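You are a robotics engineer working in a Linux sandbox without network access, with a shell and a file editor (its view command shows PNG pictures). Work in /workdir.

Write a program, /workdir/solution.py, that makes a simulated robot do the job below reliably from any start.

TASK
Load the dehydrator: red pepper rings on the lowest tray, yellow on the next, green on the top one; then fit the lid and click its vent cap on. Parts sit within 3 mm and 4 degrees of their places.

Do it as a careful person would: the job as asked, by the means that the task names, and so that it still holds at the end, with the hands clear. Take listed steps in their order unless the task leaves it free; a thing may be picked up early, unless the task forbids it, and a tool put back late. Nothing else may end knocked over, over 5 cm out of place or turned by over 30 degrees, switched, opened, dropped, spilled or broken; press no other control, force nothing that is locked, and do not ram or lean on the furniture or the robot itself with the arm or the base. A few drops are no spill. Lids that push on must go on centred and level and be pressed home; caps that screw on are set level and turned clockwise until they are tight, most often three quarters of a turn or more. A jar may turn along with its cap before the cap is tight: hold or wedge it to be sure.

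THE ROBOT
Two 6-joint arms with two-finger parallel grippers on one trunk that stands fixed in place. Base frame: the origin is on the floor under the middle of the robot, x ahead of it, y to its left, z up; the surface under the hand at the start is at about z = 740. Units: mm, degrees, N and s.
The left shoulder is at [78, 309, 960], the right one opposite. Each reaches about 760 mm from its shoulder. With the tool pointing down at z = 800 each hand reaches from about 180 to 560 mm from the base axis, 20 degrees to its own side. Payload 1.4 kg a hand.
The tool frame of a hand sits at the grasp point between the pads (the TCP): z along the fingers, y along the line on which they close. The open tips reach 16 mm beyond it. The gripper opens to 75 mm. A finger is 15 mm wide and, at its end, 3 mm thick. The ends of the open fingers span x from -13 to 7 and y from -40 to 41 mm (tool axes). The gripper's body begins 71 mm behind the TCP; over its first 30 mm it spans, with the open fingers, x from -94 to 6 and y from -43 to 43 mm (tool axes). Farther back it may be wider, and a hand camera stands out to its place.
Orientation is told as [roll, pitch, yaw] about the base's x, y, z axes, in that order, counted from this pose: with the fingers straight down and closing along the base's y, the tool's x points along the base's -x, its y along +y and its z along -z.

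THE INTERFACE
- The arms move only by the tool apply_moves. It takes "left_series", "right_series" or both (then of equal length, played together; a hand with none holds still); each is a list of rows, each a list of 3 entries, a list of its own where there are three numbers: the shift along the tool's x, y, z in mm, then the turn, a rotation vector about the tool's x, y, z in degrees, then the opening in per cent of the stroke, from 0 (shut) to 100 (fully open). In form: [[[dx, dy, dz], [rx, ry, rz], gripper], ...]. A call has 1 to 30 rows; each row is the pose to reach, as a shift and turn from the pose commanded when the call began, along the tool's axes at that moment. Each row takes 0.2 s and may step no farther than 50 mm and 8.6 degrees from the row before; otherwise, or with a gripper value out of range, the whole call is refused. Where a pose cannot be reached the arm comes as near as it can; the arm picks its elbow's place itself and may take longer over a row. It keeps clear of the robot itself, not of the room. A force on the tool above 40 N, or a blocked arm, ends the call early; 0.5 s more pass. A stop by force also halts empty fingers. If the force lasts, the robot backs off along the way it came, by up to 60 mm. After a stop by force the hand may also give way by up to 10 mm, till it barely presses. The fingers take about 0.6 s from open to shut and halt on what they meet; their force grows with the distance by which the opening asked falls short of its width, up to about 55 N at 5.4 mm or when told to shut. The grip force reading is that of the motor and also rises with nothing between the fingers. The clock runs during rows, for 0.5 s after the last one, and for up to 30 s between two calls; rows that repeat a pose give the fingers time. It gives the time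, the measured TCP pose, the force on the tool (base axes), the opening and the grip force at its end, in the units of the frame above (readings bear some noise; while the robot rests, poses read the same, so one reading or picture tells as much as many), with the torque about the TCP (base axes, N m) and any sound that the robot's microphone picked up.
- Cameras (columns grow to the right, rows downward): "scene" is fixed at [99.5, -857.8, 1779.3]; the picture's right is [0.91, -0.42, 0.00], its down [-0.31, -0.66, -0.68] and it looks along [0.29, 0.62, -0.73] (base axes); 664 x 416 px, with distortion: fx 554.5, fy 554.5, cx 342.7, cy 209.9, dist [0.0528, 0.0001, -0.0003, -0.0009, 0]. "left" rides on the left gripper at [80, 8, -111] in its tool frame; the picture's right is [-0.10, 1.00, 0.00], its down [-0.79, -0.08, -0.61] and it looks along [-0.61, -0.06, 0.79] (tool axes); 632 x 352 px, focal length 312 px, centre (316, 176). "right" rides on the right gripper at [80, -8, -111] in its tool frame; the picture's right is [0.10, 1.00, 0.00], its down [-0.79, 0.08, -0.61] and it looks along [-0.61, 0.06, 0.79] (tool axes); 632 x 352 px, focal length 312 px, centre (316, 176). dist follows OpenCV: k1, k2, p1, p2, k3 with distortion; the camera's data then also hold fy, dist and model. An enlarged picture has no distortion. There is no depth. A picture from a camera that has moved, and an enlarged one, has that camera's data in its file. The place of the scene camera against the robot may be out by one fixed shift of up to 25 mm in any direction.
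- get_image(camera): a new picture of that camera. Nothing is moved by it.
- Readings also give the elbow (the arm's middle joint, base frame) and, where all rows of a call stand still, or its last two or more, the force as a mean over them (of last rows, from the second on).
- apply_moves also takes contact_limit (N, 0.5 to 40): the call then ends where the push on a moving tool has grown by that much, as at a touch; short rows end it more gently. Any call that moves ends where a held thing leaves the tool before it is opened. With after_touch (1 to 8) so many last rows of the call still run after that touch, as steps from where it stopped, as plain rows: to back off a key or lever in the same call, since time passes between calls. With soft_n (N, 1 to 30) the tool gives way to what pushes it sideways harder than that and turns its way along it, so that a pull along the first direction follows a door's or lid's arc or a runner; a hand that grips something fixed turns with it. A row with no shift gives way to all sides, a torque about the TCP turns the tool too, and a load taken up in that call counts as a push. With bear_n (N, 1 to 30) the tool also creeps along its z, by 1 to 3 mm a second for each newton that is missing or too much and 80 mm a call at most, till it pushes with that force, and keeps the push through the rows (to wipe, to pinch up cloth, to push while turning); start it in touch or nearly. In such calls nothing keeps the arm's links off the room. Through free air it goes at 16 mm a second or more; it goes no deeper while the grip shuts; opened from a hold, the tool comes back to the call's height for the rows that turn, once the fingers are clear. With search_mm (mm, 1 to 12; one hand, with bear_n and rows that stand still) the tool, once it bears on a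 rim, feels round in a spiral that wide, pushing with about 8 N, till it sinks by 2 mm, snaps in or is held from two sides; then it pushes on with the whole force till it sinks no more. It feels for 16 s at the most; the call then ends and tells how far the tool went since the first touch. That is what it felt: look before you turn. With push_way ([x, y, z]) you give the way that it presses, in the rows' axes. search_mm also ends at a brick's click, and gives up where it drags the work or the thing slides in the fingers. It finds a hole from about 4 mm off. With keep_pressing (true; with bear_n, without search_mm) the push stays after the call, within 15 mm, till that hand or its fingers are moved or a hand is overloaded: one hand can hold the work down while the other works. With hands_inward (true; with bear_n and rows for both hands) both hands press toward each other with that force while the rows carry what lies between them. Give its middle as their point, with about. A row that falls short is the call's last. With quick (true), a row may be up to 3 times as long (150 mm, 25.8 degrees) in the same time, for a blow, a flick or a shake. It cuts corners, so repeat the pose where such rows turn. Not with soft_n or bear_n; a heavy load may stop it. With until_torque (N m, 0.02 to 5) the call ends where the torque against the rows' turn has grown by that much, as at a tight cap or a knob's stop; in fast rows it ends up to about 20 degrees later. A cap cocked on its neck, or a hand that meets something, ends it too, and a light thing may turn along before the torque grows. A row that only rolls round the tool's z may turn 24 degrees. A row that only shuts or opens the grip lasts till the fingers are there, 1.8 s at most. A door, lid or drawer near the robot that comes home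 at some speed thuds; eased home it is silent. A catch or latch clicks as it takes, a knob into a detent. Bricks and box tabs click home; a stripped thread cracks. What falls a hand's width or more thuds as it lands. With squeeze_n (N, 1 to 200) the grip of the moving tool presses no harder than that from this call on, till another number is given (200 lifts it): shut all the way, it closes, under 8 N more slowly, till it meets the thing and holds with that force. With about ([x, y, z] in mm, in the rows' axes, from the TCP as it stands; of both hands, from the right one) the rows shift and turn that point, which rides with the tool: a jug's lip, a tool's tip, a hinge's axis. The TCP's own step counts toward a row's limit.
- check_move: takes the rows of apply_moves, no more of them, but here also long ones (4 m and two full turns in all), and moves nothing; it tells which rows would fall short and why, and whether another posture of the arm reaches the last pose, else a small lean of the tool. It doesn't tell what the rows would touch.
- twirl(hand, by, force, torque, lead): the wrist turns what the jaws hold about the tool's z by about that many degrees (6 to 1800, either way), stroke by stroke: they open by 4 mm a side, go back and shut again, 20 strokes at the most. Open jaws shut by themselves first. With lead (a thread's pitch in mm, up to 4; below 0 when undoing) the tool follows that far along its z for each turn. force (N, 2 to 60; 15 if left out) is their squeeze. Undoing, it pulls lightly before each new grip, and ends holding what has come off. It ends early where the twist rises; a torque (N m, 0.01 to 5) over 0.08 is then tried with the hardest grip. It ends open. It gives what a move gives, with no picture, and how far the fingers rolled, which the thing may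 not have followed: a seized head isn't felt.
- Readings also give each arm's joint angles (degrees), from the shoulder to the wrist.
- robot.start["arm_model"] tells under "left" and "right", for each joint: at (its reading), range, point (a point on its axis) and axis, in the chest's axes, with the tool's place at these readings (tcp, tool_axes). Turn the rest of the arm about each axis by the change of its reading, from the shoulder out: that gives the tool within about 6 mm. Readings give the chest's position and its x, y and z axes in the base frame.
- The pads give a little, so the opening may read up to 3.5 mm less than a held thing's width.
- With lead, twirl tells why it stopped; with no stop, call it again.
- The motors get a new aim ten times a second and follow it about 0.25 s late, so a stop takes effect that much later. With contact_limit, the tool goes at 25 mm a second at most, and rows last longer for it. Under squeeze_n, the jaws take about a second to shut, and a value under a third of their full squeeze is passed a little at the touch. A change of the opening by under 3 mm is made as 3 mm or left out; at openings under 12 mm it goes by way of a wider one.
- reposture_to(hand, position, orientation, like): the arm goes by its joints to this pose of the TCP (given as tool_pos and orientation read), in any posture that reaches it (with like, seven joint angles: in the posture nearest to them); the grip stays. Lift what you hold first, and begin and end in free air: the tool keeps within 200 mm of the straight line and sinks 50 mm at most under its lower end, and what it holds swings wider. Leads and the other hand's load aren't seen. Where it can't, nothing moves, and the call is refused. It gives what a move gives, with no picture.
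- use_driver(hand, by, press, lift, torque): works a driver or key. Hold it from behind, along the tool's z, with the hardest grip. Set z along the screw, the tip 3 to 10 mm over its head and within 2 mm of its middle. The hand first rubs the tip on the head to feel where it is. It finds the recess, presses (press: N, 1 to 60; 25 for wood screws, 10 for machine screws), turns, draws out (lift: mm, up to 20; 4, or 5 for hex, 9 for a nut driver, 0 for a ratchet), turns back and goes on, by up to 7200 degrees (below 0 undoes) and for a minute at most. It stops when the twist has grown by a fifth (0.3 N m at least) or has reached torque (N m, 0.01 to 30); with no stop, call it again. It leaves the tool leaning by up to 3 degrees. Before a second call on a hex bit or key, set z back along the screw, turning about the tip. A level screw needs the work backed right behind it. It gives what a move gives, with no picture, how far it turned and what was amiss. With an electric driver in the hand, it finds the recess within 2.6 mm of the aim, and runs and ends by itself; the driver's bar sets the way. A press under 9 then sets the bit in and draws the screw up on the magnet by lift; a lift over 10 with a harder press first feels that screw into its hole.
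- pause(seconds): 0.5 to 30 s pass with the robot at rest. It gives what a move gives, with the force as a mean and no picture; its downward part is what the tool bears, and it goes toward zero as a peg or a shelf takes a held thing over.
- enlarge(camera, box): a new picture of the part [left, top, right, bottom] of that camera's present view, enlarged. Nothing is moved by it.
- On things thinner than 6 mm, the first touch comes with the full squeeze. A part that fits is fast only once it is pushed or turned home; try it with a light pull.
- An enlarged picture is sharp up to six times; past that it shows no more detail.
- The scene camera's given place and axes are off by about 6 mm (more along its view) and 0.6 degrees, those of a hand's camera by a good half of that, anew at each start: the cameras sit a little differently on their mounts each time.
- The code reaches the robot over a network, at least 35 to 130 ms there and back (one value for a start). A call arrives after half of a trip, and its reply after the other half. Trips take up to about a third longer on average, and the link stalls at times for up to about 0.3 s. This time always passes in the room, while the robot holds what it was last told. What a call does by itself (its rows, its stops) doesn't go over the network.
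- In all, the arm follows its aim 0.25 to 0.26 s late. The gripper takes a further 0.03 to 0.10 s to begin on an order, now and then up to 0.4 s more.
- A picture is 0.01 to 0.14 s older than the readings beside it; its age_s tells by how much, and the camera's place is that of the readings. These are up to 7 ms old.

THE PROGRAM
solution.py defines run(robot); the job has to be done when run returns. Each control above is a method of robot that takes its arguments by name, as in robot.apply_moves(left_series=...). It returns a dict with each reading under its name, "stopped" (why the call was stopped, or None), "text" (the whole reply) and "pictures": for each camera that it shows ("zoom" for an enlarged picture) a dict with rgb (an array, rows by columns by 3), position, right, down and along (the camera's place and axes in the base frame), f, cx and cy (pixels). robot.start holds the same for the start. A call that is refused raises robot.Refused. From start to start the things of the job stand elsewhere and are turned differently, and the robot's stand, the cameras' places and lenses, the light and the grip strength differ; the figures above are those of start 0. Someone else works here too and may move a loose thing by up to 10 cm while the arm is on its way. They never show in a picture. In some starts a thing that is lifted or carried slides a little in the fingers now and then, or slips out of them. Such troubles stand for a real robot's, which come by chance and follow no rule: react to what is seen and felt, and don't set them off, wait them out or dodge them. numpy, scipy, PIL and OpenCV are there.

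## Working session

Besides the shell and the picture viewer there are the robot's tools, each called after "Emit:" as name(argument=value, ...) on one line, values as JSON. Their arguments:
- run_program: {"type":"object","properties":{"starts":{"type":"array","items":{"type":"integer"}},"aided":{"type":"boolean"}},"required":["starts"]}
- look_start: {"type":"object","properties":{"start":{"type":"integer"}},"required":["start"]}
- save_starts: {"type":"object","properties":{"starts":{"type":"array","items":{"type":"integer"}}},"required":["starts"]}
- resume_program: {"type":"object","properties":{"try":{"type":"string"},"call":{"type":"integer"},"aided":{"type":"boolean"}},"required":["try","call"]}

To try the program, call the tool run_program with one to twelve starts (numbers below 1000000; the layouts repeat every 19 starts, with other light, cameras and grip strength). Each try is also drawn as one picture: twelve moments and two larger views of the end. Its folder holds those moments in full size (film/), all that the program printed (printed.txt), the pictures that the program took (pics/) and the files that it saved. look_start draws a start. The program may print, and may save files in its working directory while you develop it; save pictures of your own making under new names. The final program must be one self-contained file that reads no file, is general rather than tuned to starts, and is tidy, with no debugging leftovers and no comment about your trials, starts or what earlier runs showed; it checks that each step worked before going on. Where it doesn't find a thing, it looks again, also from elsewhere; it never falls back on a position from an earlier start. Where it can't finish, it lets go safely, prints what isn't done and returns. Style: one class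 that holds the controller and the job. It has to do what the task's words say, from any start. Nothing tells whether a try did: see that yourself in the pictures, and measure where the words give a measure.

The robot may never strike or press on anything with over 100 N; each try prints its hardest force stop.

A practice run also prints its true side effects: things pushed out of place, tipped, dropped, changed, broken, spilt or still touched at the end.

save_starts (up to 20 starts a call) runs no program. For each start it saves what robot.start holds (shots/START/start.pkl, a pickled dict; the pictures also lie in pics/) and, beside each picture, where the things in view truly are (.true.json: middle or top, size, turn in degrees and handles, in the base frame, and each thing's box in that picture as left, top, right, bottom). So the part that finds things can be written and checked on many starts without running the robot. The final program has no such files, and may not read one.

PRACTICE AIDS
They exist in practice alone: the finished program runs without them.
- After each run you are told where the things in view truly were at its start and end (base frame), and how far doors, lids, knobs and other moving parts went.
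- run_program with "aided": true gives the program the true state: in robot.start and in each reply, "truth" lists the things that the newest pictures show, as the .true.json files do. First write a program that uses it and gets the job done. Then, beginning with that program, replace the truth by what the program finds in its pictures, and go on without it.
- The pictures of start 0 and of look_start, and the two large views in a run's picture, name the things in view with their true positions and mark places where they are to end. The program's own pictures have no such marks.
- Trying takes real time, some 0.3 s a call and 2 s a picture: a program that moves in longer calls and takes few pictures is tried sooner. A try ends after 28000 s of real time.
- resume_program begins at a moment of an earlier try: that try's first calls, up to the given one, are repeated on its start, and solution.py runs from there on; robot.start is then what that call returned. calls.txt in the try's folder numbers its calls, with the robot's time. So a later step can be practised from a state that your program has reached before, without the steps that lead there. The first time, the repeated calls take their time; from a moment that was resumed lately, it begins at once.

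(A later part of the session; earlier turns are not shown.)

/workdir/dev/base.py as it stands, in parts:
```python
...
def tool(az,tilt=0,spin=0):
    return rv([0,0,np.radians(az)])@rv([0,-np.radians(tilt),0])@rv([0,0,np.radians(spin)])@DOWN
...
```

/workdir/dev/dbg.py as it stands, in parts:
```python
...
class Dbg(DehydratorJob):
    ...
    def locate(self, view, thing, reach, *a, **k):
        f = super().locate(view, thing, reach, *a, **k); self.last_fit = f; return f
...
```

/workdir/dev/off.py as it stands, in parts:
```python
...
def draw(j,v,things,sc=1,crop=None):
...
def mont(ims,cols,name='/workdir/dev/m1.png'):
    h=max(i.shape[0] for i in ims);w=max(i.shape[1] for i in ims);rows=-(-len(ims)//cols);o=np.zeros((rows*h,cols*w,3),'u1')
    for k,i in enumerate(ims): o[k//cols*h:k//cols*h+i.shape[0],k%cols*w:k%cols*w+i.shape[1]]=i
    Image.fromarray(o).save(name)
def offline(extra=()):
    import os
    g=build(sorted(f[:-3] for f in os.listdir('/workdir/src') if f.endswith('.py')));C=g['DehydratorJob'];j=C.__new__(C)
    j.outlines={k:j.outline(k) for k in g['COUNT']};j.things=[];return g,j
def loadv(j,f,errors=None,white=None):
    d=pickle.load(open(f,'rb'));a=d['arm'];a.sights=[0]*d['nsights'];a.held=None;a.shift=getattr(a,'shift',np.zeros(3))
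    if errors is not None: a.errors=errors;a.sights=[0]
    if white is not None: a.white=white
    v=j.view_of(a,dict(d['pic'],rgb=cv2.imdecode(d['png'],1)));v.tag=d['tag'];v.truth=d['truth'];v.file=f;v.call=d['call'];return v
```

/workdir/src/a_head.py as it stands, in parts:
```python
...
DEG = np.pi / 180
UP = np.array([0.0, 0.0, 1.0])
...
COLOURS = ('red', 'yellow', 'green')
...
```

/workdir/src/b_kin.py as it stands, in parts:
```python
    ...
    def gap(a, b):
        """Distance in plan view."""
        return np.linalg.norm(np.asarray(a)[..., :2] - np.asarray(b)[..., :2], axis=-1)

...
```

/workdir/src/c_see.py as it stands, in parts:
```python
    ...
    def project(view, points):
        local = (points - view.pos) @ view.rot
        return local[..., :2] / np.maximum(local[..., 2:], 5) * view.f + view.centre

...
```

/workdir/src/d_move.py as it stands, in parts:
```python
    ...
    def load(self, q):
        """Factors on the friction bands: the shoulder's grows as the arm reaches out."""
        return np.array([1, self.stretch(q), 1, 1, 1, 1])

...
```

```bash
cd /workdir; cut -c1-150 runs/018_start4/log.txt; cat runs/018_start4/printed.txt
```

```text
>add_part 74 tray
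   refit v1 base [459.9 262.6 801.8] yaw 175.5 lean 0.1 d [-1.  -0.5 -0.2] m 0.99 s 0.77  | true [454. 262. 802.] -95.0 0
>inspect 76 left tray [281.8 524.5 775. ] yaw 0.0 lean 1.0
>rehearse 78 cost 1.6 tilt 0
   refit v3 base [460.9 263.9 801.7] yaw 175.5 lean 0.1 d [ 1.   1.3 -0.1] m 0.99 s 0.74  | true [454. 262. 802.] -95.0 0
   refit v4 base [461.6 262.2 801.8] yaw 175.5 lean 0.1 d [ 0.7 -1.7  0.1] m 0.98 s 0.72  | true [454. 262. 802.] -95.0 0
>take 83 left tray [281.3 524.8 776.2] yaw -0.0 lean 0.7 cost 1.6 tilt 0
   refit v5 tray [283.4 525.1 775.2] yaw 4.7 lean 1.0 d [ 2.   0.2 -1. ] m 0.92 s 0.70  | true [275. 519. 774.] 5.0 0
   refit v6 tray [283.6 525.8 775.5] yaw 4.7 lean 1.0 d [0.2 0.7 0.2] m 0.89 s 0.67  | true [275. 519. 774.] 5.0 0
   settle 1 moves [ 0.1  0.1 -0.1] [ 0.3 -0.2 -0.4]
   grip 90 0 -> 32.9 26.1
   refit v7 tray [284.4 524.5 812.2] yaw 5.1 lean 0.9 d [ 1.3 -0.8 -0.8] m 0.84 s 0.61  | true [276. 518. 811.] 5.0 0
   refit v8 tray [459.2 265.7 864.1] yaw -54.5 lean 0.5 d [-0.9  1.3  0. ] m 0.80 s 0.61  | true [452. 265. 864.] -55.0 1
>seat 94 left tray [461.6 262.2 828.3] yaw -54.5 lean 0.0
   settle 2 moves [ 0.3 -0.1 -2. ] [-0.3 -0.2  0.6]
   refit v9 tray [463.2 261.2 832.6] yaw -54.0 lean 2.3 d [-0.9  0.1  0.2] m 0.88 s 0.61  | true [457. 261. 833.] -54.0 2
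   settle 1 moves [-0.   0.1 -0.4] [ 0.  -0.4  1.1]
   refit v10 tray [461.2 263.4 828.9] yaw -54.1 lean 0.1 d [ 0.5 -0.1 -0. ] m 0.87 s 0.61  | true [454. 262. 829.] -54.0 0
   grip 105 44.9 -> 44.8 0.1
   refit v11 tray [460.9 263.2 828.1] yaw -54.0 lean 0.1 d [-0.3 -0.2 -0.9] m 0.89 s 0.70  | true [454. 262. 829.] -54.0 0
CHECKPOINT tray1 call 107 time 179.1
>add_rings 107 red
>check_rings 107 red
   refit v12 tray [459.3 264.  828.8] yaw -54.1 lean 0.0 d [-1.6  0.8  0.7] m 0.90 s 0.74  | true [454. 262. 829.] -54.0 0
<check_rings empty 4
>inspect 109 left red [234.9 -10.  765.7] yaw 24.0 lean 0.4
>take 111 left red [231.5 -17.1 769. ] yaw 24.7 lean 3.8 cost 2.7 tilt 0
   refit v14 red [232.4 -18.2 768.3] yaw 23.4 lean 2.1 d [ 0.9 -1.2 -0.6] m 0.76 s 1.00  | true [230. -15. 766.] 24.0 0
   refit v15 red [233.  -19.2 768.1] yaw 23.8 lean 1.3 d [ 0.6 -1.  -0.2] m 0.78 s 1.00  | true [230. -15. 766.] 24.0 0
   settle 0 moves [-0.3  0.3  0.3] [-0.   0.1 -0.1]
   grip 117 0 -> 49.5 7.5
   refit v16 red [232.6 -21.2 806.7] yaw 25.2 lean 1.1 d [-0.5 -1.7 -0.8] m 0.70 s 0.69  | true [230. -17. 806.] 24.0 0
   refit v16 red [233.7 -25.7 805.4] yaw 35.0 lean 7.8 d [ 0.6 -6.2 -2. ] m 0.51 s 0.69  | true [230. -17. 806.] 24.0 0
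   refit v16 red [232.5 -20.7 810. ] yaw 23.0 lean 8.1 d [-0.7 -1.2  2.6] m 0.66 s 0.66  | true [230. -17. 806.] 24.0 0
   refit v16 red [228.9 -10.9 808.4] yaw 23.4 lean 20.0 d [-4.3  8.6  1. ] m 0.50 s 0.65  | true [230. -17. 806.] 24.0 0
   refit v16 red [232.9 -21.1 810.2] yaw 23.3 lean 13.6 d [-0.3 -1.6  2.8] m 0.55 s 0.65  | true [230. -17. 806.] 24.0 0
   refit v16 red [233.2 -19.5 807.4] yaw 23.4 lean 31.6 d [-5.6  5.2 -0.5] m 0.41 s 0.67 FAIL | true [230. -17. 806.] 24.0 0
   refit v16 red [233.2 -19.5 807.4] yaw 24.1 lean 32.5 d [-3.1  2.3  1.6] m 0.37 s 0.70 FAIL | true [230. -17. 806.] 24.0 0
>lay_ring 120 left red [423.6 305.8 814.7] yaw 85.5 lean 0.0
   refit v17 tray [461.1 261.6 829.1] yaw -54.1 lean 0.2 d [ 1.8 -2.4  0.3] m 0.78 s 0.70  | true [454. 262. 829.] -54.0 0
   refit v17 red [423.3 306.4 847.5] yaw 84.2 lean 1.1 d [1.9 0.2 0.3] m 0.62 s 0.66  | true [415. 307. 848.] 85.0 1
   refit v17 red [429.  305.1 844.6] yaw 89.2 lean 10.2 d [ 7.7 -1.1 -2.6] m 0.56 s 0.72  | true [415. 307. 848.] 85.0 1
   refit v17 red [421.3 306.2 847.2] yaw 86.0 lean 8.9 d [10.1  0.3  0.6] m 0.32 s 0.70 FAIL | true [415. 307. 848.] 85.0 1
   refit v17 red [421.3 306.2 847.2] yaw 85.8 lean 21.1 d [9.9 0.2 0.8] m 0.44 s 0.69 FAIL | true [415. 307. 848.] 85.0 1
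   refit v17 red [421.3 306.2 847.2] yaw 86.0 lean 18.9 d [10.9 -1.1 -0.4] m 0.39 s 0.69 FAIL | true [415. 307. 848.] 85.0 1
   refit v17 red [421.3 306.2 847.2] yaw 85.7 lean 33.1 d [-7.4 -6.6 -0.6] m 0.32 s 0.76 FAIL | true [415. 307. 848.] 85.0 1
   refit v17 red [421.3 306.2 847.2] yaw 86.1 lean 30.9 d [10.6 -1.1  0.1] m 0.40 s 0.69 FAIL | true [415. 307. 848.] 85.0 1
   refit v18 tray [461.7 261.8 828.5] yaw -53.9 lean 0.1 d [ 0.6  0.3 -0.7] m 0.79 s 0.64  | true [454. 262. 829.] -54.0 0
   refit v18 red [425.3 304.2 825.3] yaw 86.2 lean 0.9 d [-0.7  0.   0.4] m 0.63 s 0.66  | true [417. 305. 826.] 86.0 0
   refit v18 red [426.  304.2 824.8] yaw 85.5 lean 9.6 d [ 8.9 -1.   1.9] m 0.29 s 0.71 FAIL | true [417. 305. 826.] 86.0 0
   refit v18 red [426.  304.2 824.8] yaw 85.8 lean 10.4 d [ 9.3 -0.2  0.2] m 0.38 s 0.72 FAIL | true [417. 305. 826.] 86.0 0
   refit v18 red [426.  304.2 824.8] yaw 85.3 lean 19.6 d [8.7 1.5 1.7] m 0.40 s 0.67 FAIL | true [417. 305. 826.] 86.0 0
   refit v18 red [425.8 304.1 828.8] yaw 85.1 lean 16.8 d [-0.3 -0.   4. ] m 0.54 s 0.64  | true [417. 305. 826.] 86.0 0
   refit v18 red [419.9 297.7 823.3] yaw 87.5 lean 30.8 d [-6.2 -6.5 -1.5] m 0.48 s 0.72  | true [417. 305. 826.] 86.0 0
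   refit v18 red [425.7 304.1 829.5] yaw 85.8 lean 23.3 d [-0.3 -0.   4.7] m 0.53 s 0.65  | true [417. 305. 826.] 86.0 0
   refit v19 tray [461.9 262.9 828.5] yaw -53.6 lean 0.2 d [0.2 1.1 0.1] m 0.80 s 0.63  | true [454. 262. 829.] -54.0 0
   refit v19 red [426.3 303.6 817. ] yaw 85.4 lean 1.0 d [-0.7  0.2  0.5] m 0.66 s 0.65  | true [419. 303. 817.] 85.0 1
   refit v19 red [435.4 303.2 816.4] yaw 87.6 lean 10.2 d [ 8.3 -0.2 -0.2] m 0.50 s 0.70  | true [419. 303. 817.] 85.0 1
   refit v19 red [426.6 303.5 819.9] yaw 83.1 lean 9.3 d [-0.5  0.1  3.3] m 0.63 s 0.63  | true [419. 303. 817.] 85.0 1
   refit v19 red [415.7 304.3 818.1] yaw 81.5 lean 21.9 d [-11.3   0.9   1.5] m 0.46 s 0.64  | true [419. 303. 817.] 85.0 1
   refit v19 red [427.6 303.4 819.3] yaw 83.8 lean 15.3 d [0.5 0.  2.7] m 0.59 s 0.65  | true [419. 303. 817.] 85.0 1
   refit v19 red [427.  303.4 816.6] yaw 84.8 lean 31.8 d [-11.7  -2.7   1.5] m 0.42 s 0.69 FAIL | true [419. 303. 817.] 85.0 1
   refit v19 red [427.2 303.5 820.9] yaw 84.6 lean 24.3 d [0.2 0.1 4.3] m 0.58 s 0.63  | true [419. 303. 817.] 85.0 1
   settle 1 moves [ 0.4 -0.4  0.9] [-0.2  0.9 -0.1]
   refit v20 tray [462.1 262.5 828.3] yaw -53.6 lean 0.1 d [ 0.2 -0.4 -0.2] m 0.78 s 0.63  | true [454. 262. 829.] -54.0 0
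   refit v20 red [426.7 304.1 816.9] yaw 84.9 lean 0.7 d [ 0.2 -0.2  0.2] m 0.62 s 0.65  | true [419. 304. 817.] 85.0 1
   refit v20 red [432.4 304.3 821.3] yaw 87.5 lean 11.9 d [5.9 0.1 4.5] m 0.48 s 0.65  | true [419. 304. 817.] 85.0 1
   refit v20 red [427.3 303.9 819. ] yaw 83.2 lean 9.4 d [ 0.8 -0.3  2.2] m 0.63 s 0.63  | true [419. 304. 817.] 85.0 1
   refit v20 red [426.5 304.3 816.8] yaw 85.0 lean 20.8 d [-11.1   0.6   1.8] m 0.44 s 0.67 FAIL | true [419. 304. 817.] 85.0 1
   refit v20 red [426.6 304.5 821.3] yaw 85.7 lean 14.0 d [0.1 0.2 4.6] m 0.64 s 0.61  | true [419. 304. 817.] 85.0 1
   refit v20 red [426.5 304.3 816.8] yaw 84.8 lean 32.8 d [-10.9  -2.3   1.6] m 0.39 s 0.69 FAIL | true [419. 304. 817.] 85.0 1
   refit v20 red [427.4 303.9 821. ] yaw 83.5 lean 23.1 d [ 0.9 -0.4  4.2] m 0.59 s 0.65  | true [419. 304. 817.] 85.0 1
   refit v21 tray [460.7 262.3 828.4] yaw -53.4 lean 0.2 d [-1.4 -0.3  0.1] m 0.76 s 0.58  | true [454. 262. 829.] -54.0 0
   refit v21 red [428.4 304.2 822.6] yaw 85.4 lean 0.7 d [-1.   0.4  0.5] m 0.41 s 0.59 FAIL | true [420. 304. 819.] 85.0 8
   refit v21 red [428.1 303.9 816.3] yaw 85.4 lean 6.2 d [-0.3 -0.4 -6.3] m 0.72 s 0.64  | true [420. 304. 819.] 85.0 8
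   settle 3 moves [0.6 0.1 1.1] [-1.2  4.8 -0.2]
   grip 133 61.5 -> 61.6 0.0
>check_rings 134 red
   refit v22 tray [459.4 263.3 828.8] yaw -54.0 lean 0.1 d [-1.4  1.   0.3] m 0.88 s 0.77  | true [454. 262. 829.] -54.0 0
   refit v22 red [421.4 304.1 816.1] yaw 85.9 lean 4.7 d [-3.8  0.  -0.6] m 0.86 s 0.64  | true [417. 303. 815.] 85.0 0
<check_rings empty 4
>take 136 left red [421.4 304.1 816.1] yaw 85.9 lean 4.7 cost 7.3 tilt 0
   refit v23 red [423.5 303.2 814. ] yaw 84.4 lean 1.0 d [ 2.1 -0.9 -2.2] m 0.65 s 1.00  | true [417. 303. 815.] 85.0 0
   refit v24 red [424.8 303.1 813.5] yaw 84.7 lean 0.5 d [ 1.3 -0.1 -0.5] m 0.68 s 1.00  | true [417. 303. 815.] 85.0 0
   settle 0 moves [ 0.6 -0.7  1.2] [ 0. -0.  0.]
   grip 142 0 -> 51.7 7.3
   refit v25 red [423.9 302.5 853.4] yaw 85.8 lean 1.1 d [-0.1 -0.6  0.6] m 0.70 s 0.71  | true [416. 302. 855.] 84.0 0
   refit v25 red [429.  300.8 850.5] yaw 86.8 lean 8.1 d [ 5.  -2.3 -2.3] m 0.60 s 0.74  | true [416. 302. 855.] 84.0 0
   refit v25 red [424.  303.1 852.8] yaw 84.8 lean 9.7 d [10.6 -2.  -0.3] m 0.28 s 0.73 FAIL | true [416. 302. 855.] 84.0 0
   refit v25 red [424.  303.1 852.8] yaw 84.7 lean 20.3 d [ 9.4 -1.4  0.4] m 0.38 s 0.72 FAIL | true [416. 302. 855.] 84.0 0
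   refit v25 red [424.  303.1 852.8] yaw 84.8 lean 19.7 d [ 8.5 -5.1 -0.5] m 0.35 s 0.76 FAIL | true [416. 302. 855.] 84.0 0
   refit v25 red [424.  303.1 852.8] yaw 84.6 lean 32.3 d [-8.9 -5.2  0.3] m 0.40 s 0.77 FAIL | true [416. 302. 855.] 84.0 0
   refit v25 red [424.  303.1 852.8] yaw 84.8 lean 31.7 d [10.5 -2.1  0.9] m 0.27 s 0.78 FAIL | true [416. 302. 855.] 84.0 0
>lay_ring 145 left red [423.6 305.1 814.7] yaw 85.5 lean 0.0
   refit v26 tray [461.3 264.2 829. ] yaw -53.3 lean 0.2 d [2.  0.9 0.2] m 0.73 s 0.69  | true [454. 262. 829.] -54.0 0
   refit v26 red [422.9 305.7 853.2] yaw 84.4 lean 0.6 d [ 0.3 -0.4 -0.8] m 0.70 s 0.72  | true [415. 305. 855.] 84.0 1
   refit v27 tray [460.9 261.8 828.7] yaw -53.6 lean 0.2 d [-0.4 -2.4 -0.3] m 0.79 s 0.60  | true [454. 262. 829.] -54.0 0
   refit v27 red [425.8 305.2 822. ] yaw 86.4 lean 0.4 d [ 0.1  0.  -0.8] m 0.66 s 0.72  | true [417. 306. 824.] 86.0 2
   refit v27 red [425.7 305.2 822.8] yaw 85.0 lean 10.0 d [ 8.1 -4.9 -0.2] m 0.37 s 0.72 FAIL | true [417. 306. 824.] 86.0 2
   refit v27 red [425.1 305.3 826.3] yaw 83.6 lean 9.7 d [-0.6  0.1  3.5] m 0.55 s 0.71  | true [417. 306. 824.] 86.0 2
   refit v27 red [425.7 305.2 822.8] yaw 84.7 lean 20.0 d [-10.   -3.1  -0.4] m 0.29 s 0.81 FAIL | true [417. 306. 824.] 86.0 2
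   refit v27 red [425.8 304.9 825.2] yaw 83.3 lean 12.8 d [ 0.1 -0.3  2.4] m 0.56 s 0.72  | true [417. 306. 824.] 86.0 2
   refit v27 red [425.7 305.2 822.8] yaw 84.3 lean 32.0 d [-9.1 -4.  -0.1] m 0.43 s 0.79 FAIL | true [417. 306. 824.] 86.0 2
   refit v27 red [425.7 305.2 822.8] yaw 86.3 lean 32.0 d [ 1.1 -0.7  1. ] m 0.38 s 0.73 FAIL | true [417. 306. 824.] 86.0 2
   refit v28 tray [461.5 262.9 828.9] yaw -53.4 lean 0.1 d [0.6 1.1 0.3] m 0.75 s 0.58  | true [454. 262. 829.] -54.0 0
   refit v28 red [425.  303.9 814.6] yaw 84.5 lean 0.7 d [ 0.3 -0.2 -0.2] m 0.59 s 0.72  | true [416. 304. 817.] 84.0 2
   refit v28 red [424.8 304.1 814.9] yaw 85.2 lean 10.0 d [ 9.2 -0.8  0.5] m 0.31 s 0.74 FAIL | true [416. 304. 817.] 84.0 2
   refit v28 red [424.6 304.  818.3] yaw 83.3 lean 8.4 d [-0.2 -0.   3.5] m 0.61 s 0.69  | true [416. 304. 817.] 84.0 2
   refit v28 red [424.8 304.1 814.9] yaw 84.9 lean 20.0 d [-10.1   1.8  -0.2] m 0.37 s 0.79 FAIL | true [416. 304. 817.] 84.0 2
   refit v28 red [425.2 303.9 818.2] yaw 84.3 lean 15.1 d [ 0.5 -0.1  3.3] m 0.48 s 0.71  | true [416. 304. 817.] 84.0 2
   refit v28 red [424.8 304.1 814.9] yaw 84.6 lean 32.0 d [-9.8 -3.7 -0.6] m 0.36 s 0.82 FAIL | true [416. 304. 817.] 84.0 2
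   refit v28 red [424.8 304.1 814.9] yaw 86.5 lean 32.0 d [ 1.5 -0.8  1.1] m 0.41 s 0.73 FAIL | true [416. 304. 817.] 84.0 2
   settle 3 moves [-0.3 -0.6  1.1] [-1.2 -5.7 -0.1]
   refit v29 tray [461.2 263.1 828.3] yaw -53.6 lean 0.3 d [-0.2  0.2 -0.6] m 0.75 s 0.57  | true [454. 262. 829.] -54.0 0
   refit v29 red [425.4 304.3 818.9] yaw 84.8 lean 5.7 d [-0.3  0.3  1.5] m 0.63 s 0.68  | true [417. 304. 817.] 87.0 3
   refit v29 red [426.5 304.1 813.6] yaw 86.9 lean 1.8 d [ 0.8  0.1 -3.8] m 0.67 s 0.73  | true [417. 304. 817.] 87.0 3
   refit v29 red [425.7 304.6 819.5] yaw 86.8 lean 12.4 d [0.  0.6 2.1] m 0.54 s 0.69  | true [417. 304. 817.] 87.0 3
   refit v29 red [425.7 304.  817.4] yaw 85.3 lean 14.2 d [ 6.8 -1.7  1.9] m 0.40 s 0.72 FAIL | true [417. 304. 817.] 87.0 3
   refit v29 red [425.7 304.  817.4] yaw 85.6 lean 25.8 d [ 0.7 -0.1  1. ] m 0.45 s 0.70 FAIL | true [417. 304. 817.] 87.0 3
   refit v29 red [425.7 304.  817.4] yaw 85.2 lean 26.2 d [-9.9 -4.3 -1.6] m 0.34 s 0.82 FAIL | true [417. 304. 817.] 87.0 3
   refit v29 red [425.7 304.  817.4] yaw 85.7 lean 37.8 d [0.2 0.1 0.7] m 0.38 s 0.69 FAIL | true [417. 304. 817.] 87.0 3
   settle 3 moves [-0.5 -0.  -0.5] [1.5 1.2 0. ]
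   refit v30 tray [460.9 263.  828.2] yaw -53.4 lean 0.2 d [-0.3 -0.1 -0.2] m 0.73 s 0.57  | true [454. 262. 829.] -54.0 0
   refit v30 red [425.1 304.9 814.3] yaw 85.4 lean 1.2 d [ 0.1 -0.2 -0.9] m 0.66 s 0.73  | true [416. 305. 819.] 85.0 4
   refit v30 red [424.9 305.1 815.2] yaw 85.4 lean 11.7 d [ 8.6 -0.1  1.6] m 0.40 s 0.72 FAIL | true [416. 305. 819.] 85.0 4
   refit v30 red [424.1 305.5 819.7] yaw 85.0 lean 7.4 d [-0.9  0.4  4.5] m 0.55 s 0.69  | true [416. 305. 819.] 85.0 4
   refit v30 red [424.9 305.1 815.2] yaw 85.2 lean 21.7 d [-10.3   1.5  -0.3] m 0.36 s 0.77 FAIL | true [416. 305. 819.] 85.0 4
   refit v30 red [424.5 304.8 819.5] yaw 83.2 lean 13.5 d [-0.4 -0.2  4.3] m 0.47 s 0.72  | true [416. 305. 819.] 85.0 4
   refit v30 red [424.9 305.1 815.2] yaw 85.0 lean 33.7 d [-8.5  0.6 -1.1] m 0.36 s 0.76 FAIL | true [416. 305. 819.] 85.0 4
   refit v30 red [424.9 305.1 815.2] yaw 86.0 lean 30.4 d [ 1.  -0.6  0.7] m 0.42 s 0.74 FAIL | true [416. 305. 819.] 85.0 4
   settle 0 moves [-0.1 -0.  -1.2] [ 1.1  0.4 -0.1]
   grip 159 63.7 -> 63.7 0.0
>check_rings 160 red
   refit v31 tray [459.2 263.2 828.7] yaw -54.0 lean 0.1 d [-1.7  0.2  0.5] m 0.87 s 0.77  | true [454. 262. 829.] -54.0 0
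   refit v31 red [420.7 306.4 814.6] yaw 85.7 lean 3.0 d [-4.3  1.5  0.3] m 0.83 s 0.62  | true [416. 305. 815.] 85.0 0
<check_rings empty 4
>take 162 left red [420.7 306.4 814.6] yaw 85.7 lean 3.0 cost 7.6 tilt 5
   refit v32 red [422.2 305.4 813.7] yaw 85.5 lean 1.3 d [ 1.5 -1.  -1. ] m 0.65 s 1.00  | true [416. 305. 815.] 85.0 0
   refit v33 red [422.8 306.  814.1] yaw 85.1 lean 0.7 d [0.6 0.6 0.4] m 0.68 s 1.00  | true [416. 305. 815.] 85.0 0
   settle 0 moves [-0.2  0.4  0.4] [-0.1 -0.1 -0.1]
   grip 168 0 -> 51.8 6.0
   refit v34 red [424.9 305.6 854.2] yaw 86.3 lean 1.8 d [ 0.6 -0.3 -0.6] m 0.64 s 0.72  | true [418. 306. 856.] 85.0 0
   refit v34 red [428.9 304.4 852.2] yaw 88.0 lean 7.7 d [ 4.5 -1.5 -2.6] m 0.61 s 0.74  | true [418. 306. 856.] 85.0 0
   refit v34 red [424.5 306.1 858. ] yaw 87.1 lean 10.7 d [0.1 0.2 3.2] m 0.46 s 0.71  | true [418. 306. 856.] 85.0 0
   refit v34 red [424.4 305.9 854.8] yaw 85.1 lean 20.5 d [9.2 0.2 1.7] m 0.43 s 0.72 FAIL | true [418. 306. 856.] 85.0 0
   refit v34 red [425.2 305.1 856.4] yaw 82.3 lean 15.4 d [ 0.8 -0.9  1.6] m 0.53 s 0.73  | true [418. 306. 856.] 85.0 0
   refit v34 red [416.1 301.4 856.1] yaw 80.6 lean 32.7 d [-8.3 -4.6  1.3] m 0.50 s 0.77  | true [418. 306. 856.] 85.0 0
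   refit v34 red [424.4 305.9 854.8] yaw 85.0 lean 31.5 d [ 9.3 -0.8  1.1] m 0.30 s 0.73 FAIL | true [418. 306. 856.] 85.0 0
< truncated lines 149-524 >
...d [-0.2 -1.6  0.7] m 0.59 s 0.96  | true [411. 228. 831.] 177.0 0
   settle 1 moves [ 0.3 -0.4 -0.4] [-0.1 -0.3 -0.1]
   grip 349 0 -> 54.4 5.8
   refit v104 red [421.3 228.  869.7] yaw -2.3 lean 0.3 d [ 2.1  0.7 -0.3] m 0.68 s 0.75  | true [411. 227. 871.] 178.0 1
   refit v104 red [423.6 229.6 870.7] yaw 4.4 lean 9.3 d [4.5 2.3 0.7] m 0.45 s 0.76  | true [411. 227. 871.] 178.0 1
   refit v104 red [419.5 227.1 875.7] yaw -1.3 lean 4.8 d [ 0.3 -0.2  5.7] m 0.58 s 0.71  | true [411. 227. 871.] 178.0 1
   refit v104 red [419.2 227.3 870. ] yaw -3.6 lean 20.3 d [-4.8 -7.7 -2.6] m 0.35 s 0.80 FAIL | true [411. 227. 871.] 178.0 1
   refit v104 red [421.  228.2 873.9] yaw 0.6 lean 13.4 d [1.8 0.9 4. ] m 0.57 s 0.74  | true [411. 227. 871.] 178.0 1
   refit v104 red [408.3 224.1 873.4] yaw 7.7 lean 34.1 d [-10.8  -3.2   3.4] m 0.50 s 0.73  | true [411. 227. 871.] 178.0 1
   refit v104 red [419.2 227.3 870. ] yaw -3.4 lean 31.7 d [2.9 1.5 2.4] m 0.37 s 0.77 FAIL | true [411. 227. 871.] 178.0 1
>lay_ring 353 left red [494.8 220.4 814.7] yaw -94.5 lean 0.0
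   refit v105 tray [458.8 263.9 828.7] yaw -54.2 lean 0.2 d [-0.2  1.8 -0.1] m 0.77 s 0.50  | true [454. 263. 829.] -54.0 0
   refit v105 red [492.7 223.4 850.7] yaw -94.7 lean 0.4 d [-0.7  2.4 -0.8] m 0.72 s 0.74  | true [487. 224. 852.] 85.0 1
   refit v106 tray [459.4 264.8 828.4] yaw -54.0 lean 0.2 d [ 0.6  0.9 -0.3] m 0.72 s 0.48  | true [454. 263. 829.] -54.0 0
   refit v106 red [494.9 222.2 819.2] yaw -93.8 lean 1.7 d [ 0.2 -0.7 -1.5] m 0.68 s 0.76  | true [488. 222. 822.] 86.0 1
   refit v106 red [487.2 228.1 819.3] yaw -93.9 lean 8.6 d [-7.5  5.2 -1.4] m 0.46 s 0.81  | true [488. 222. 822.] 86.0 1
   refit v106 red [494.3 222.5 822.6] yaw -95.7 lean 9.0 d [-0.4 -0.4  1.9] m 0.57 s 0.75  | true [488. 222. 822.] 86.0 1
   refit v106 red [489.3 228.7 816.4] yaw -100.2 lean 17.9 d [-5.3  5.8 -4.2] m 0.47 s 0.81  | true [488. 222. 822.] 86.0 1
   refit v106 red [494.7 222.9 820.7] yaw -94.4 lean 19.9 d [-3.9  2.6  1. ] m 0.36 s 0.78 FAIL | true [488. 222. 822.] 86.0 1
   refit v106 red [494.7 222.9 820.7] yaw -94.7 lean 32.1 d [-2.9 10.6 -0.7] m 0.41 s 0.81 FAIL | true [488. 222. 822.] 86.0 1
   refit v106 red [494.7 222.9 820.7] yaw -94.3 lean 31.9 d [-1.4  4.8  0.8] m 0.39 s 0.79 FAIL | true [488. 222. 822.] 86.0 1
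   settle 1 moves [ 0.1 -0.5  0.1] [-0.8 -1.3 -0.1]
   refit v107 tray [458.8 264.4 828.7] yaw -53.8 lean 0.1 d [-0.6 -0.4  0.3] m 0.71 s 0.47  | true [454. 263. 829.] -54.0 0
   refit v107 red [495.4 222.5 816.4] yaw -95.3 lean 1.5 d [-0.   0.   0.6] m 0.78 s 0.76  | true [489. 223. 819.] 85.0 1
   settle 1 moves [-0.2 -0.8 -0.1] [-0.5 -1.4  0.2]
   refit v108 tray [459.  264.4 828.3] yaw -53.9 lean 0.1 d [ 0.1 -0.1 -0.4] m 0.71 s 0.48  | true [454. 263. 829.] -54.0 0
   refit v108 red [494.6 221.8 816. ] yaw -94.2 lean 1.1 d [ 0.1  0.  -0. ] m 0.76 s 0.75  | true [488. 222. 819.] 86.0 1
   settle 0 moves [-0.2 -0.7  0.3] [-0.6 -1.   0.3]
   grip 361 66.4 -> 66.4 0.0
>check_rings 362 red
   refit v109 tray [459.7 262.3 828.3] yaw -54.4 lean 0.2 d [ 0.7 -2.   0.1] m 0.75 s 0.78  | true [454. 263. 829.] -54.0 0
   refit v109 red [424.1 304.1 814.7] yaw 86.4 lean 4.1 d [ 0.2  0.2 -0.1] m 0.81 s 0.69  | true [418. 305. 815.] 86.0 0
   refit v109 red [493.8 221.8 815.3] yaw -96.6 lean 1.8 d [-0.8 -0.1 -0.7] m 0.61 s 0.74  | true [488. 222. 815.] 86.0 0
<check_rings empty 2
>take 364 left red [493.8 221.8 815.3] yaw -96.6 lean 1.8 cost 6.8 tilt 0
   refit v110 red [493.1 224.  814.6] yaw -93.7 lean 0.5 d [-0.7  2.2 -0.7] m 0.76 s 1.00  | true [488. 222. 815.] 86.0 0
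   refit v111 red [494.  221.4 814. ] yaw -94.3 lean 0.5 d [ 0.9 -2.6 -0.6] m 0.72 s 1.00  | true [488. 222. 815.] 86.0 0
   settle 2 moves [-0.1 -0.   0.1] [ 0.1  0.  -0.1]
   grip 372 0 -> 54.2 7.1
   refit v112 red [493.  220.8 850.2] yaw -94.2 lean 1.2 d [ 0.1 -0.8 -2.1] m 0.65 s 0.76  | true [487. 222. 853.] 86.0 1
   refit v112 red [491.5 219.8 855.4] yaw -87.7 lean 9.4 d [-1.5 -1.8  3.1] m 0.47 s 0.74  | true [487. 222. 853.] 86.0 1
   refit v112 red [492.1 223.1 856.8] yaw -93.1 lean 4.9 d [-0.9  1.5  4.5] m 0.53 s 0.71  | true [487. 222. 853.] 86.0 1
   refit v112 red [496.3 213.7 849.4] yaw -83.3 lean 17.2 d [ 3.4 -7.9 -2.9] m 0.46 s 0.76  | true [487. 222. 853.] 86.0 1
   refit v112 red [493.2 221.5 854.7] yaw -91.1 lean 13.8 d [ 0.2 -0.1  2.4] m 0.48 s 0.74  | true [487. 222. 853.] 86.0 1
   refit v112 red [492.9 221.6 852.3] yaw -94.5 lean 32.1 d [-9.8  5.4  1. ] m 0.44 s 0.78 FAIL | true [487. 222. 853.] 86.0 1
   refit v112 red [492.9 221.6 852.3] yaw -94.2 lean 32.0 d [-2.6  4.1  0.9] m 0.38 s 0.76 FAIL | true [487. 222. 853.] 86.0 1
>lay_ring 375 left red [495.4 220.5 814.2] yaw -94.5 lean 0.0
   refit v113 tray [458.  262.2 829.2] yaw -54.5 lean 0.0 d [-1.7 -0.1  0.9] m 0.77 s 0.50  | true [454. 263. 829.] -54.0 0
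   refit v113 red [493.2 220.1 851.9] yaw -94.4 lean 0.6 d [ 0.  -0.2  0.3] m 0.67 s 0.76  | true [488. 223. 854.] 86.0 1
   refit v113 red [493.1 220.3 851.6] yaw -94.4 lean 9.9 d [ 2.  -4.3  0.8] m 0.44 s 0.78 FAIL | true [488. 223. 854.] 86.0 1
   refit v113 red [492.6 221.3 856.8] yaw -93.5 lean 6.2 d [-0.5  1.   5.2] m 0.53 s 0.74  | true [488. 223. 854.] 86.0 1
   refit v113 red [493.1 220.3 851.6] yaw -94.4 lean 19.9 d [ 3.2 -4.1 -1.2] m 0.45 s 0.78 FAIL | true [488. 223. 854.] 86.0 1
   refit v113 red [493.1 220.3 851.6] yaw -94.4 lean 20.1 d [ 0.2 -0.2  3.2] m 0.38 s 0.74 FAIL | true [488. 223. 854.] 86.0 1
   refit v113 red [493.1 220.3 851.6] yaw -94.4 lean 31.9 d [-9.2  4.3 -0.5] m 0.37 s 0.78 FAIL | true [488. 223. 854.] 86.0 1
   refit v113 red [493.1 220.3 851.6] yaw -94.4 lean 32.1 d [ 1.2 -1.7  0.1] m 0.23 s 0.77 FAIL | true [488. 223. 854.] 86.0 1
   refit v114 tray [458.8 264.3 828.6] yaw -54.1 lean 0.1 d [ 0.8  2.1 -0.6] m 0.72 s 0.48  | true [454. 263. 829.] -54.0 0
   refit v114 red [493.6 220.  821. ] yaw -94.4 lean 1.1 d [ 0.2 -0.1 -0.9] m 0.72 s 0.76  | true [487. 221. 824.] 86.0 1
   refit v115 tray [458.7 262.7 828.4] yaw -54.2 lean 0.2 d [-0.1 -1.6 -0.3] m 0.71 s 0.49  | true [454. 263. 829.] -54.0 0
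   refit v115 red [493.6 222.3 815.5] yaw -93.8 lean 0.3 d [-0.  -0.4  0.2] m 0.74 s 0.76  | true [487. 225. 819.] 86.0 2
   settle 1 moves [ 0.4 -0.1 -0.5] [-0.7 -0.4  0.3]
   refit v116 tray [458.4 263.2 828.7] yaw -53.9 lean 0.1 d [-0.3  0.5  0.3] m 0.72 s 0.48  | true [454. 263. 829.] -54.0 0
   refit v116 red [494.6 221.4 815.8] yaw -95.3 lean 0.7 d [-0.2  0.7  0.5] m 0.75 s 0.76  | true [489. 223. 818.] 85.0 2
   settle 0 moves [ 0.5  0.1 -0.4] [-0.7 -0.  -0.8]
   grip 383 66.2 -> 66.1 0.1
>check_rings 384 red
   refit v117 tray [459.3 263.3 828.4] yaw -54.4 lean 0.2 d [ 0.9  0.1 -0.3] m 0.77 s 0.77  | true [454. 263. 829.] -54.0 0
   refit v117 red [423.5 305.  815.7] yaw 87.3 lean 4.9 d [-0.2 -0.1  0.9] m 0.78 s 0.67  | true [418. 305. 815.] 86.0 0
   refit v117 red [417.5 227.5 812.6] yaw -2.2 lean 1.1 d [-0.2  0.2  0.9] m 0.77 s 0.81  | true [412. 228. 815.] 88.0 0
   refit v117 red [494.  222.9 814.7] yaw -95.1 lean 1.2 d [-0.6  1.5 -1.1] m 0.70 s 0.80  | true [489. 223. 815.] 85.0 0
<check_rings empty 1
>inspect 386 left red [564.9  80.1 755.1] yaw 36.0 lean 0.8
>take 388 left red [568.1  88.1 754.4] yaw 36.1 lean 0.5 cost 7.3 tilt 20
   refit v119 red [567.8  86.  756.2] yaw 36.3 lean 0.4 d [-0.3 -2.   1.9] m 0.78 s 1.00  | true [561.  88. 756.] -54.0 0
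   refit v120 red [568.7  88.1 756.2] yaw 36.5 lean 0.3 d [ 1.  2. -0.] m 0.80 s 1.00  | true [561.  88. 756.] -54.0 0
   settle 0 moves [-1.  -0.9  0.5] [0.  0.2 0.2]
   grip 394 0 -> 54.2 6.8
   refit v121 red [569.2  86.  795.1] yaw 34.6 lean 0.5 d [ 1.3 -2.4 -1.4] m 0.70 s 0.78  | true [561.  88. 797.] -54.0 0
   refit v121 red [573.5  83.9 796.3] yaw 43.7 lean 9.4 d [ 5.6 -4.6 -0.2] m 0.59 s 0.78  | true [561.  88. 797.] -54.0 0
   refit v121 red [567.9  88.4 796.5] yaw 36.6 lean 9.8 d [-9.6  1.2  0.3] m 0.37 s 0.73 FAIL | true [561.  88. 797.] -54.0 0
   refit v121 red [567.9  88.4 796.5] yaw 36.5 lean 20.2 d [ 7.9 -2.5  1.6] m 0.41 s 0.83 FAIL | true [561.  88. 797.] -54.0 0
   refit v121 red [567.9  88.4 796.5] yaw 36.6 lean 19.8 d [-5.7  0.4 -1.4] m 0.35 s 0.75 FAIL | true [561.  88. 797.] -54.0 0
   refit v121 red [567.9  88.4 796.5] yaw 36.4 lean 32.2 d [10.4 -3.4  0.5] m 0.42 s 0.87 FAIL | true [561.  88. 797.] -54.0 0
   refit v121 red [567.9  88.4 796.5] yaw 36.7 lean 31.8 d [-6.7 -2.3  1.2] m 0.29 s 0.77 FAIL | true [561.  88. 797.] -54.0 0
>lay_ring 397 left red [501.1 299.  814.3] yaw 85.5 lean 0.0
   refit v122 tray [463.4 267.  829.3] yaw -53.5 lean 0.2 d [4.1 3.7 0.8] m 0.68 s 0.49  | true [454. 263. 829.] -54.0 0
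   refit v122 red [499.7 295.5 852.3] yaw 86.4 lean 1.2 d [-0.5 -0.7  1.3] m 0.68 s 0.78  | true [490. 291. 853.] -4.0 1
   refit v122 red [504.1 302.7 851.6] yaw 74.6 lean 10.0 d [3.9 6.6 0.5] m 0.47 s 0.81  | true [490. 291. 853.] -4.0 1
   refit v122 red [497.  293.4 856.6] yaw 87.4 lean 1.9 d [-3.2 -2.7  5.5] m 0.59 s 0.74  | true [490. 291. 853.] -4.0 1
   refit v122 red [500.1 296.2 851. ] yaw 84.9 lean 20.8 d [8.9 4.8 0.7] m 0.38 s 0.81 FAIL | true [490. 291. 853.] -4.0 1
   refit v122 red [500.1 296.2 851. ] yaw 84.8 lean 19.2 d [-9.6 -5.7  3. ] m 0.29 s 0.73 FAIL | true [490. 291. 853.] -4.0 1
   refit v122 red [500.1 296.2 851. ] yaw 84.9 lean 32.8 d [-7.1 -2.  -1.6] m 0.40 s 0.74 FAIL | true [490. 291. 853.] -4.0 1
   refit v122 red [500.1 296.2 851. ] yaw 84.8 lean 31.2 d [-11.5  -4.2   1.2] m 0.30 s 0.78 FAIL | true [490. 291. 853.] -4.0 1
   refit v123 tray [463.4 264.1 829.2] yaw -54.0 lean 0.2 d [ 0.  -2.9 -0.1] m 0.60 s 0.47  | true [454. 263. 829.] -54.0 0
   refit v123 red [506.1 303.7 823.6] yaw 86.8 lean 1.1 d [ 1.3  0.6 -0.4] m 0.72 s 0.79  | true [495. 301. 825.] -4.0 1
   refit v124 tray [463.4 264.1 829.2] yaw -54.0 lean 0.0 d [-0.   1.4 -0.4] m 0.56 s 0.49 FAIL | true [454. 263. 829.] -54.0 0
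<lay_ring FAILED
>set_aside 402 left
>set_down 402 left red [365. 600. 756.] yaw 44.5 lean 0.0
   refit v125 red [365.  599.  796.6] yaw 132.6 lean 0.8 d [ 0.9 -0.4  0.1] m 0.67 s 0.78  | true [356. 589. 796.] 43.0 2
   refit v125 red [362.5 605.5 797. ] yaw 124.9 lean 10.1 d [-1.5  6.1  0.5] m 0.51 s 0.83  | true [356. 589. 796.] 43.0 2
   refit v125 red [364.9 598.1 798.9] yaw 133.5 lean 3.9 d [ 0.8 -1.3  2.5] m 0.63 s 0.76  | true [356. 589. 796.] 43.0 2
   refit v125 red [364.1 599.3 796.5] yaw 133.9 lean 20.1 d [ 3.2 -9.9  1.5] m 0.45 s 0.72 FAIL | true [356. 589. 796.] 43.0 2
   refit v125 red [364.1 599.3 796.5] yaw 134.2 lean 19.9 d [0.2 1.7 3.9] m 0.39 s 0.78 FAIL | true [356. 589. 796.] 43.0 2
   refit v125 red [364.1 599.3 796.5] yaw 133.9 lean 32.1 d [ -1.9 -11.6   0.8] m 0.40 s 0.73 FAIL | true [356. 589. 796.] 43.0 2
   refit v125 red [364.1 599.3 796.5] yaw 134.2 lean 31.9 d [-1.5  6.2  3.2] m 0.43 s 0.85 FAIL | true [356. 589. 796.] 43.0 2
   grip 407 66.2 -> 66.1 0.1
>check_rings 408 red
   refit v126 tray [459.3 264.5 828.8] yaw -53.9 lean 0.2 d [-4.1  0.4 -0.4] m 0.77 s 0.77  | true [454. 263. 829.] -54.0 0
   refit v126 red [423.2 305.8 816.3] yaw 87.1 lean 4.4 d [-0.4 -0.4  0.3] m 0.77 s 0.61  | true [418. 305. 815.] 86.0 0
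   refit v126 red [417.6 228.6 813.6] yaw -0.6 lean 1.2 d [-0.  -0.1  0.7] m 0.76 s 0.74  | true [412. 228. 815.] 88.0 0
   refit v126 red [494.6 224.4 814.6] yaw -94.9 lean 1.0 d [ 0.5  0.2 -0.4] m 0.66 s 0.82  | true [489. 223. 815.] 85.0 0
<check_rings empty 2
>take 411 left red [417.6 228.6 813.6] yaw -0.6 lean 1.2 cost 7.3 tilt 5
   refit v127 red [420.1 229.  813. ] yaw -2.7 lean 0.7 d [ 2.5  0.3 -0.7] m 0.65 s 1.00  | true [412. 228. 815.] 88.0 0
   refit v128 red [420.  227.  813.6] yaw -2.5 lean 0.8 d [-0.1 -2.   0.6] m 0.67 s 1.00  | true [412. 228. 815.] 88.0 0
   settle 0 moves [-0.1 -0.3  1. ] [-0.2  0.  -0.2]
   grip 417 0 -> 51.7 8.0
   refit v129 red [420.8 226.3 854.4] yaw -2.8 lean 1.3 d [ 0.2 -0.5  0.5] m 0.65 s 0.71  | true [413. 226. 856.] 88.0 0
   refit v129 red [425.3 227.7 851.8] yaw -4.8 lean 8.6 d [ 4.7  0.9 -2. ] m 0.62 s 0.73  | true [413. 226. 856.] 88.0 0
   refit v129 red [421.2 225.8 856.4] yaw -4.6 lean 11.6 d [ 0.6 -1.   2.5] m 0.48 s 0.69  | true [413. 226. 856.] 88.0 0
   refit v129 red [420.7 226.8 853.9] yaw -2.6 lean 19.0 d [-10.2   0.1  -0.8] m 0.39 s 0.79 FAIL | true [413. 226. 856.] 88.0 0
   refit v129 red [421.8 225.8 855.8] yaw -3.7 lean 18.4 d [ 1.2 -1.   1.9] m 0.50 s 0.69  | true [413. 226. 856.] 88.0 0
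   refit v129 red [420.7 226.8 853.9] yaw -2.6 lean 31.0 d [-11.9   2.4   3.4] m 0.38 s 0.76 FAIL | true [413. 226. 856.] 88.0 0
   refit v129 red [420.7 226.8 853.9] yaw -2.4 lean 33.0 d [ 1.7 -0.9 -0.4] m 0.38 s 0.72 FAIL | true [413. 226. 856.] 88.0 0
>lay_ring 420 left red [417.5 228.8 814.7] yaw -4.5 lean 0.0
   refit v130 tray [460.7 261.9 829.1] yaw -54.9 lean 0.2 d [ 1.4 -2.6  0.4] m 0.64 s 0.68  | true [454. 263. 829.] -54.0 0
   refit v130 red [417.8 227.4 854.4] yaw -3.4 lean 0.9 d [-0.2 -0.4  0.6] m 0.62 s 0.71  | true [411. 229. 854.] 88.0 1
   refit v130 red [422.9 228.4 851.1] yaw -2.6 lean 8.5 d [ 4.9  0.6 -2.7] m 0.57 s 0.74  | true [411. 229. 854.] 88.0 1
   refit v130 red [418.2 226.9 856.3] yaw -7.1 lean 9.9 d [ 0.3 -0.9  2.5] m 0.49 s 0.71  | true [411. 229. 854.] 88.0 1
   refit v130 red [418.  227.8 853.8] yaw -3.5 lean 20.0 d [ 9.1  0.6 -4.3] m 0.41 s 0.80 FAIL | true [411. 229. 854.] 88.0 1
   refit v130 red [419.1 227.1 855.2] yaw -5.5 lean 18.5 d [ 1.1 -0.7  1.4] m 0.50 s 0.70  | true [411. 229. 854.] 88.0 1
   refit v130 red [418.  227.8 853.8] yaw -3.3 lean 32.0 d [-10.8  -3.    1.6] m 0.39 s 0.76 FAIL | true [411. 229. 854.] 88.0 1
   refit v130 red [418.  227.8 853.8] yaw -4.2 lean 32.0 d [ 1.2 -0.5  0.3] m 0.43 s 0.72 FAIL | true [411. 229. 854.] 88.0 1
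   refit v131 tray [460.7 261.9 829.1] yaw -54.0 lean 0.0 d [0.6 2.1 0. ] m 0.58 s 0.61 FAIL | true [454. 263. 829.] -54.0 0
<lay_ring FAILED
>set_aside 423 left
>set_down 423 left red [530.  45. 756.] yaw -28.5 lean 0.0
   refit v132 red [530.2  48.9 789.5] yaw 61.6 lean 2.4 d [ 2.5  0.8 -1. ] m 0.74 s 0.72  | true [523.  50. 790.] 152.0 3
   grip 428 63.7 -> 63.5 0.0
Traceback (most recent call last):
  File "solution.py", line 1462, in run
    def run(robot): X(robot,STATE).main()
                    ~~~~~~~~~~~~~~~~~~~^^
  File "solution.py", line 1461, in main
    s.add_rings('red');s.checkpoint('red')
    ~~~~~~~~~~~^^^^^^^
  File "solution.py", line 1448, in g
    self.tag = name; r = f(self, *a, **k)
                         ~^^^^^^^^^^^^^^^
  File "solution.py", line 1378, in add_rings
    raise Trouble(f'the {colour} rings would not go into place')
<run_path>.Trouble: the red rings would not go into place
```

```bash
cd /workdir/dev; cat > q20.py <<'EOF'
from off import *
g,j=offline();globals().update(g)
run=glob.glob('/workdir/runs/%s*'%sys.argv[1])[0];ims=[]
for k in sys.argv[2:]:
    f='%s/v%03d.pkl'%(run,int(k));d=pickle.load(open(f,'rb'));held=getattr(d['arm'],'held',None);v=loadv(j,f)
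    if held: t=Record(kind=held.kind,pos=v.tcp+v.tool@held.pos,rot=v.tool@held.rot)
    else: t=min([t for t in d['things'] if t.kind in COLOURS],key=lambda t:j.gap(t.pos,v.tcp))
    t=j.locate(v,t,4,(4,4*DEG));c=j.project(v,t.pos-5*UP);r=int(42*v.f/np.linalg.norm(t.pos-v.pos));sc=400/(2*r)
    for th in([],[t]):
        im=draw(j,v,th,sc);im=np.pad(im,((400,400),(400,400),(0,0)));x,y=(c*sc).astype(int)+400;ims.append(im[y-200:y+200,x-200:x+200].copy())
mont(ims,4);print('ok')
EOF
python3 q20.py 018 13 15 20 22 24 121
```

```text
ok
```

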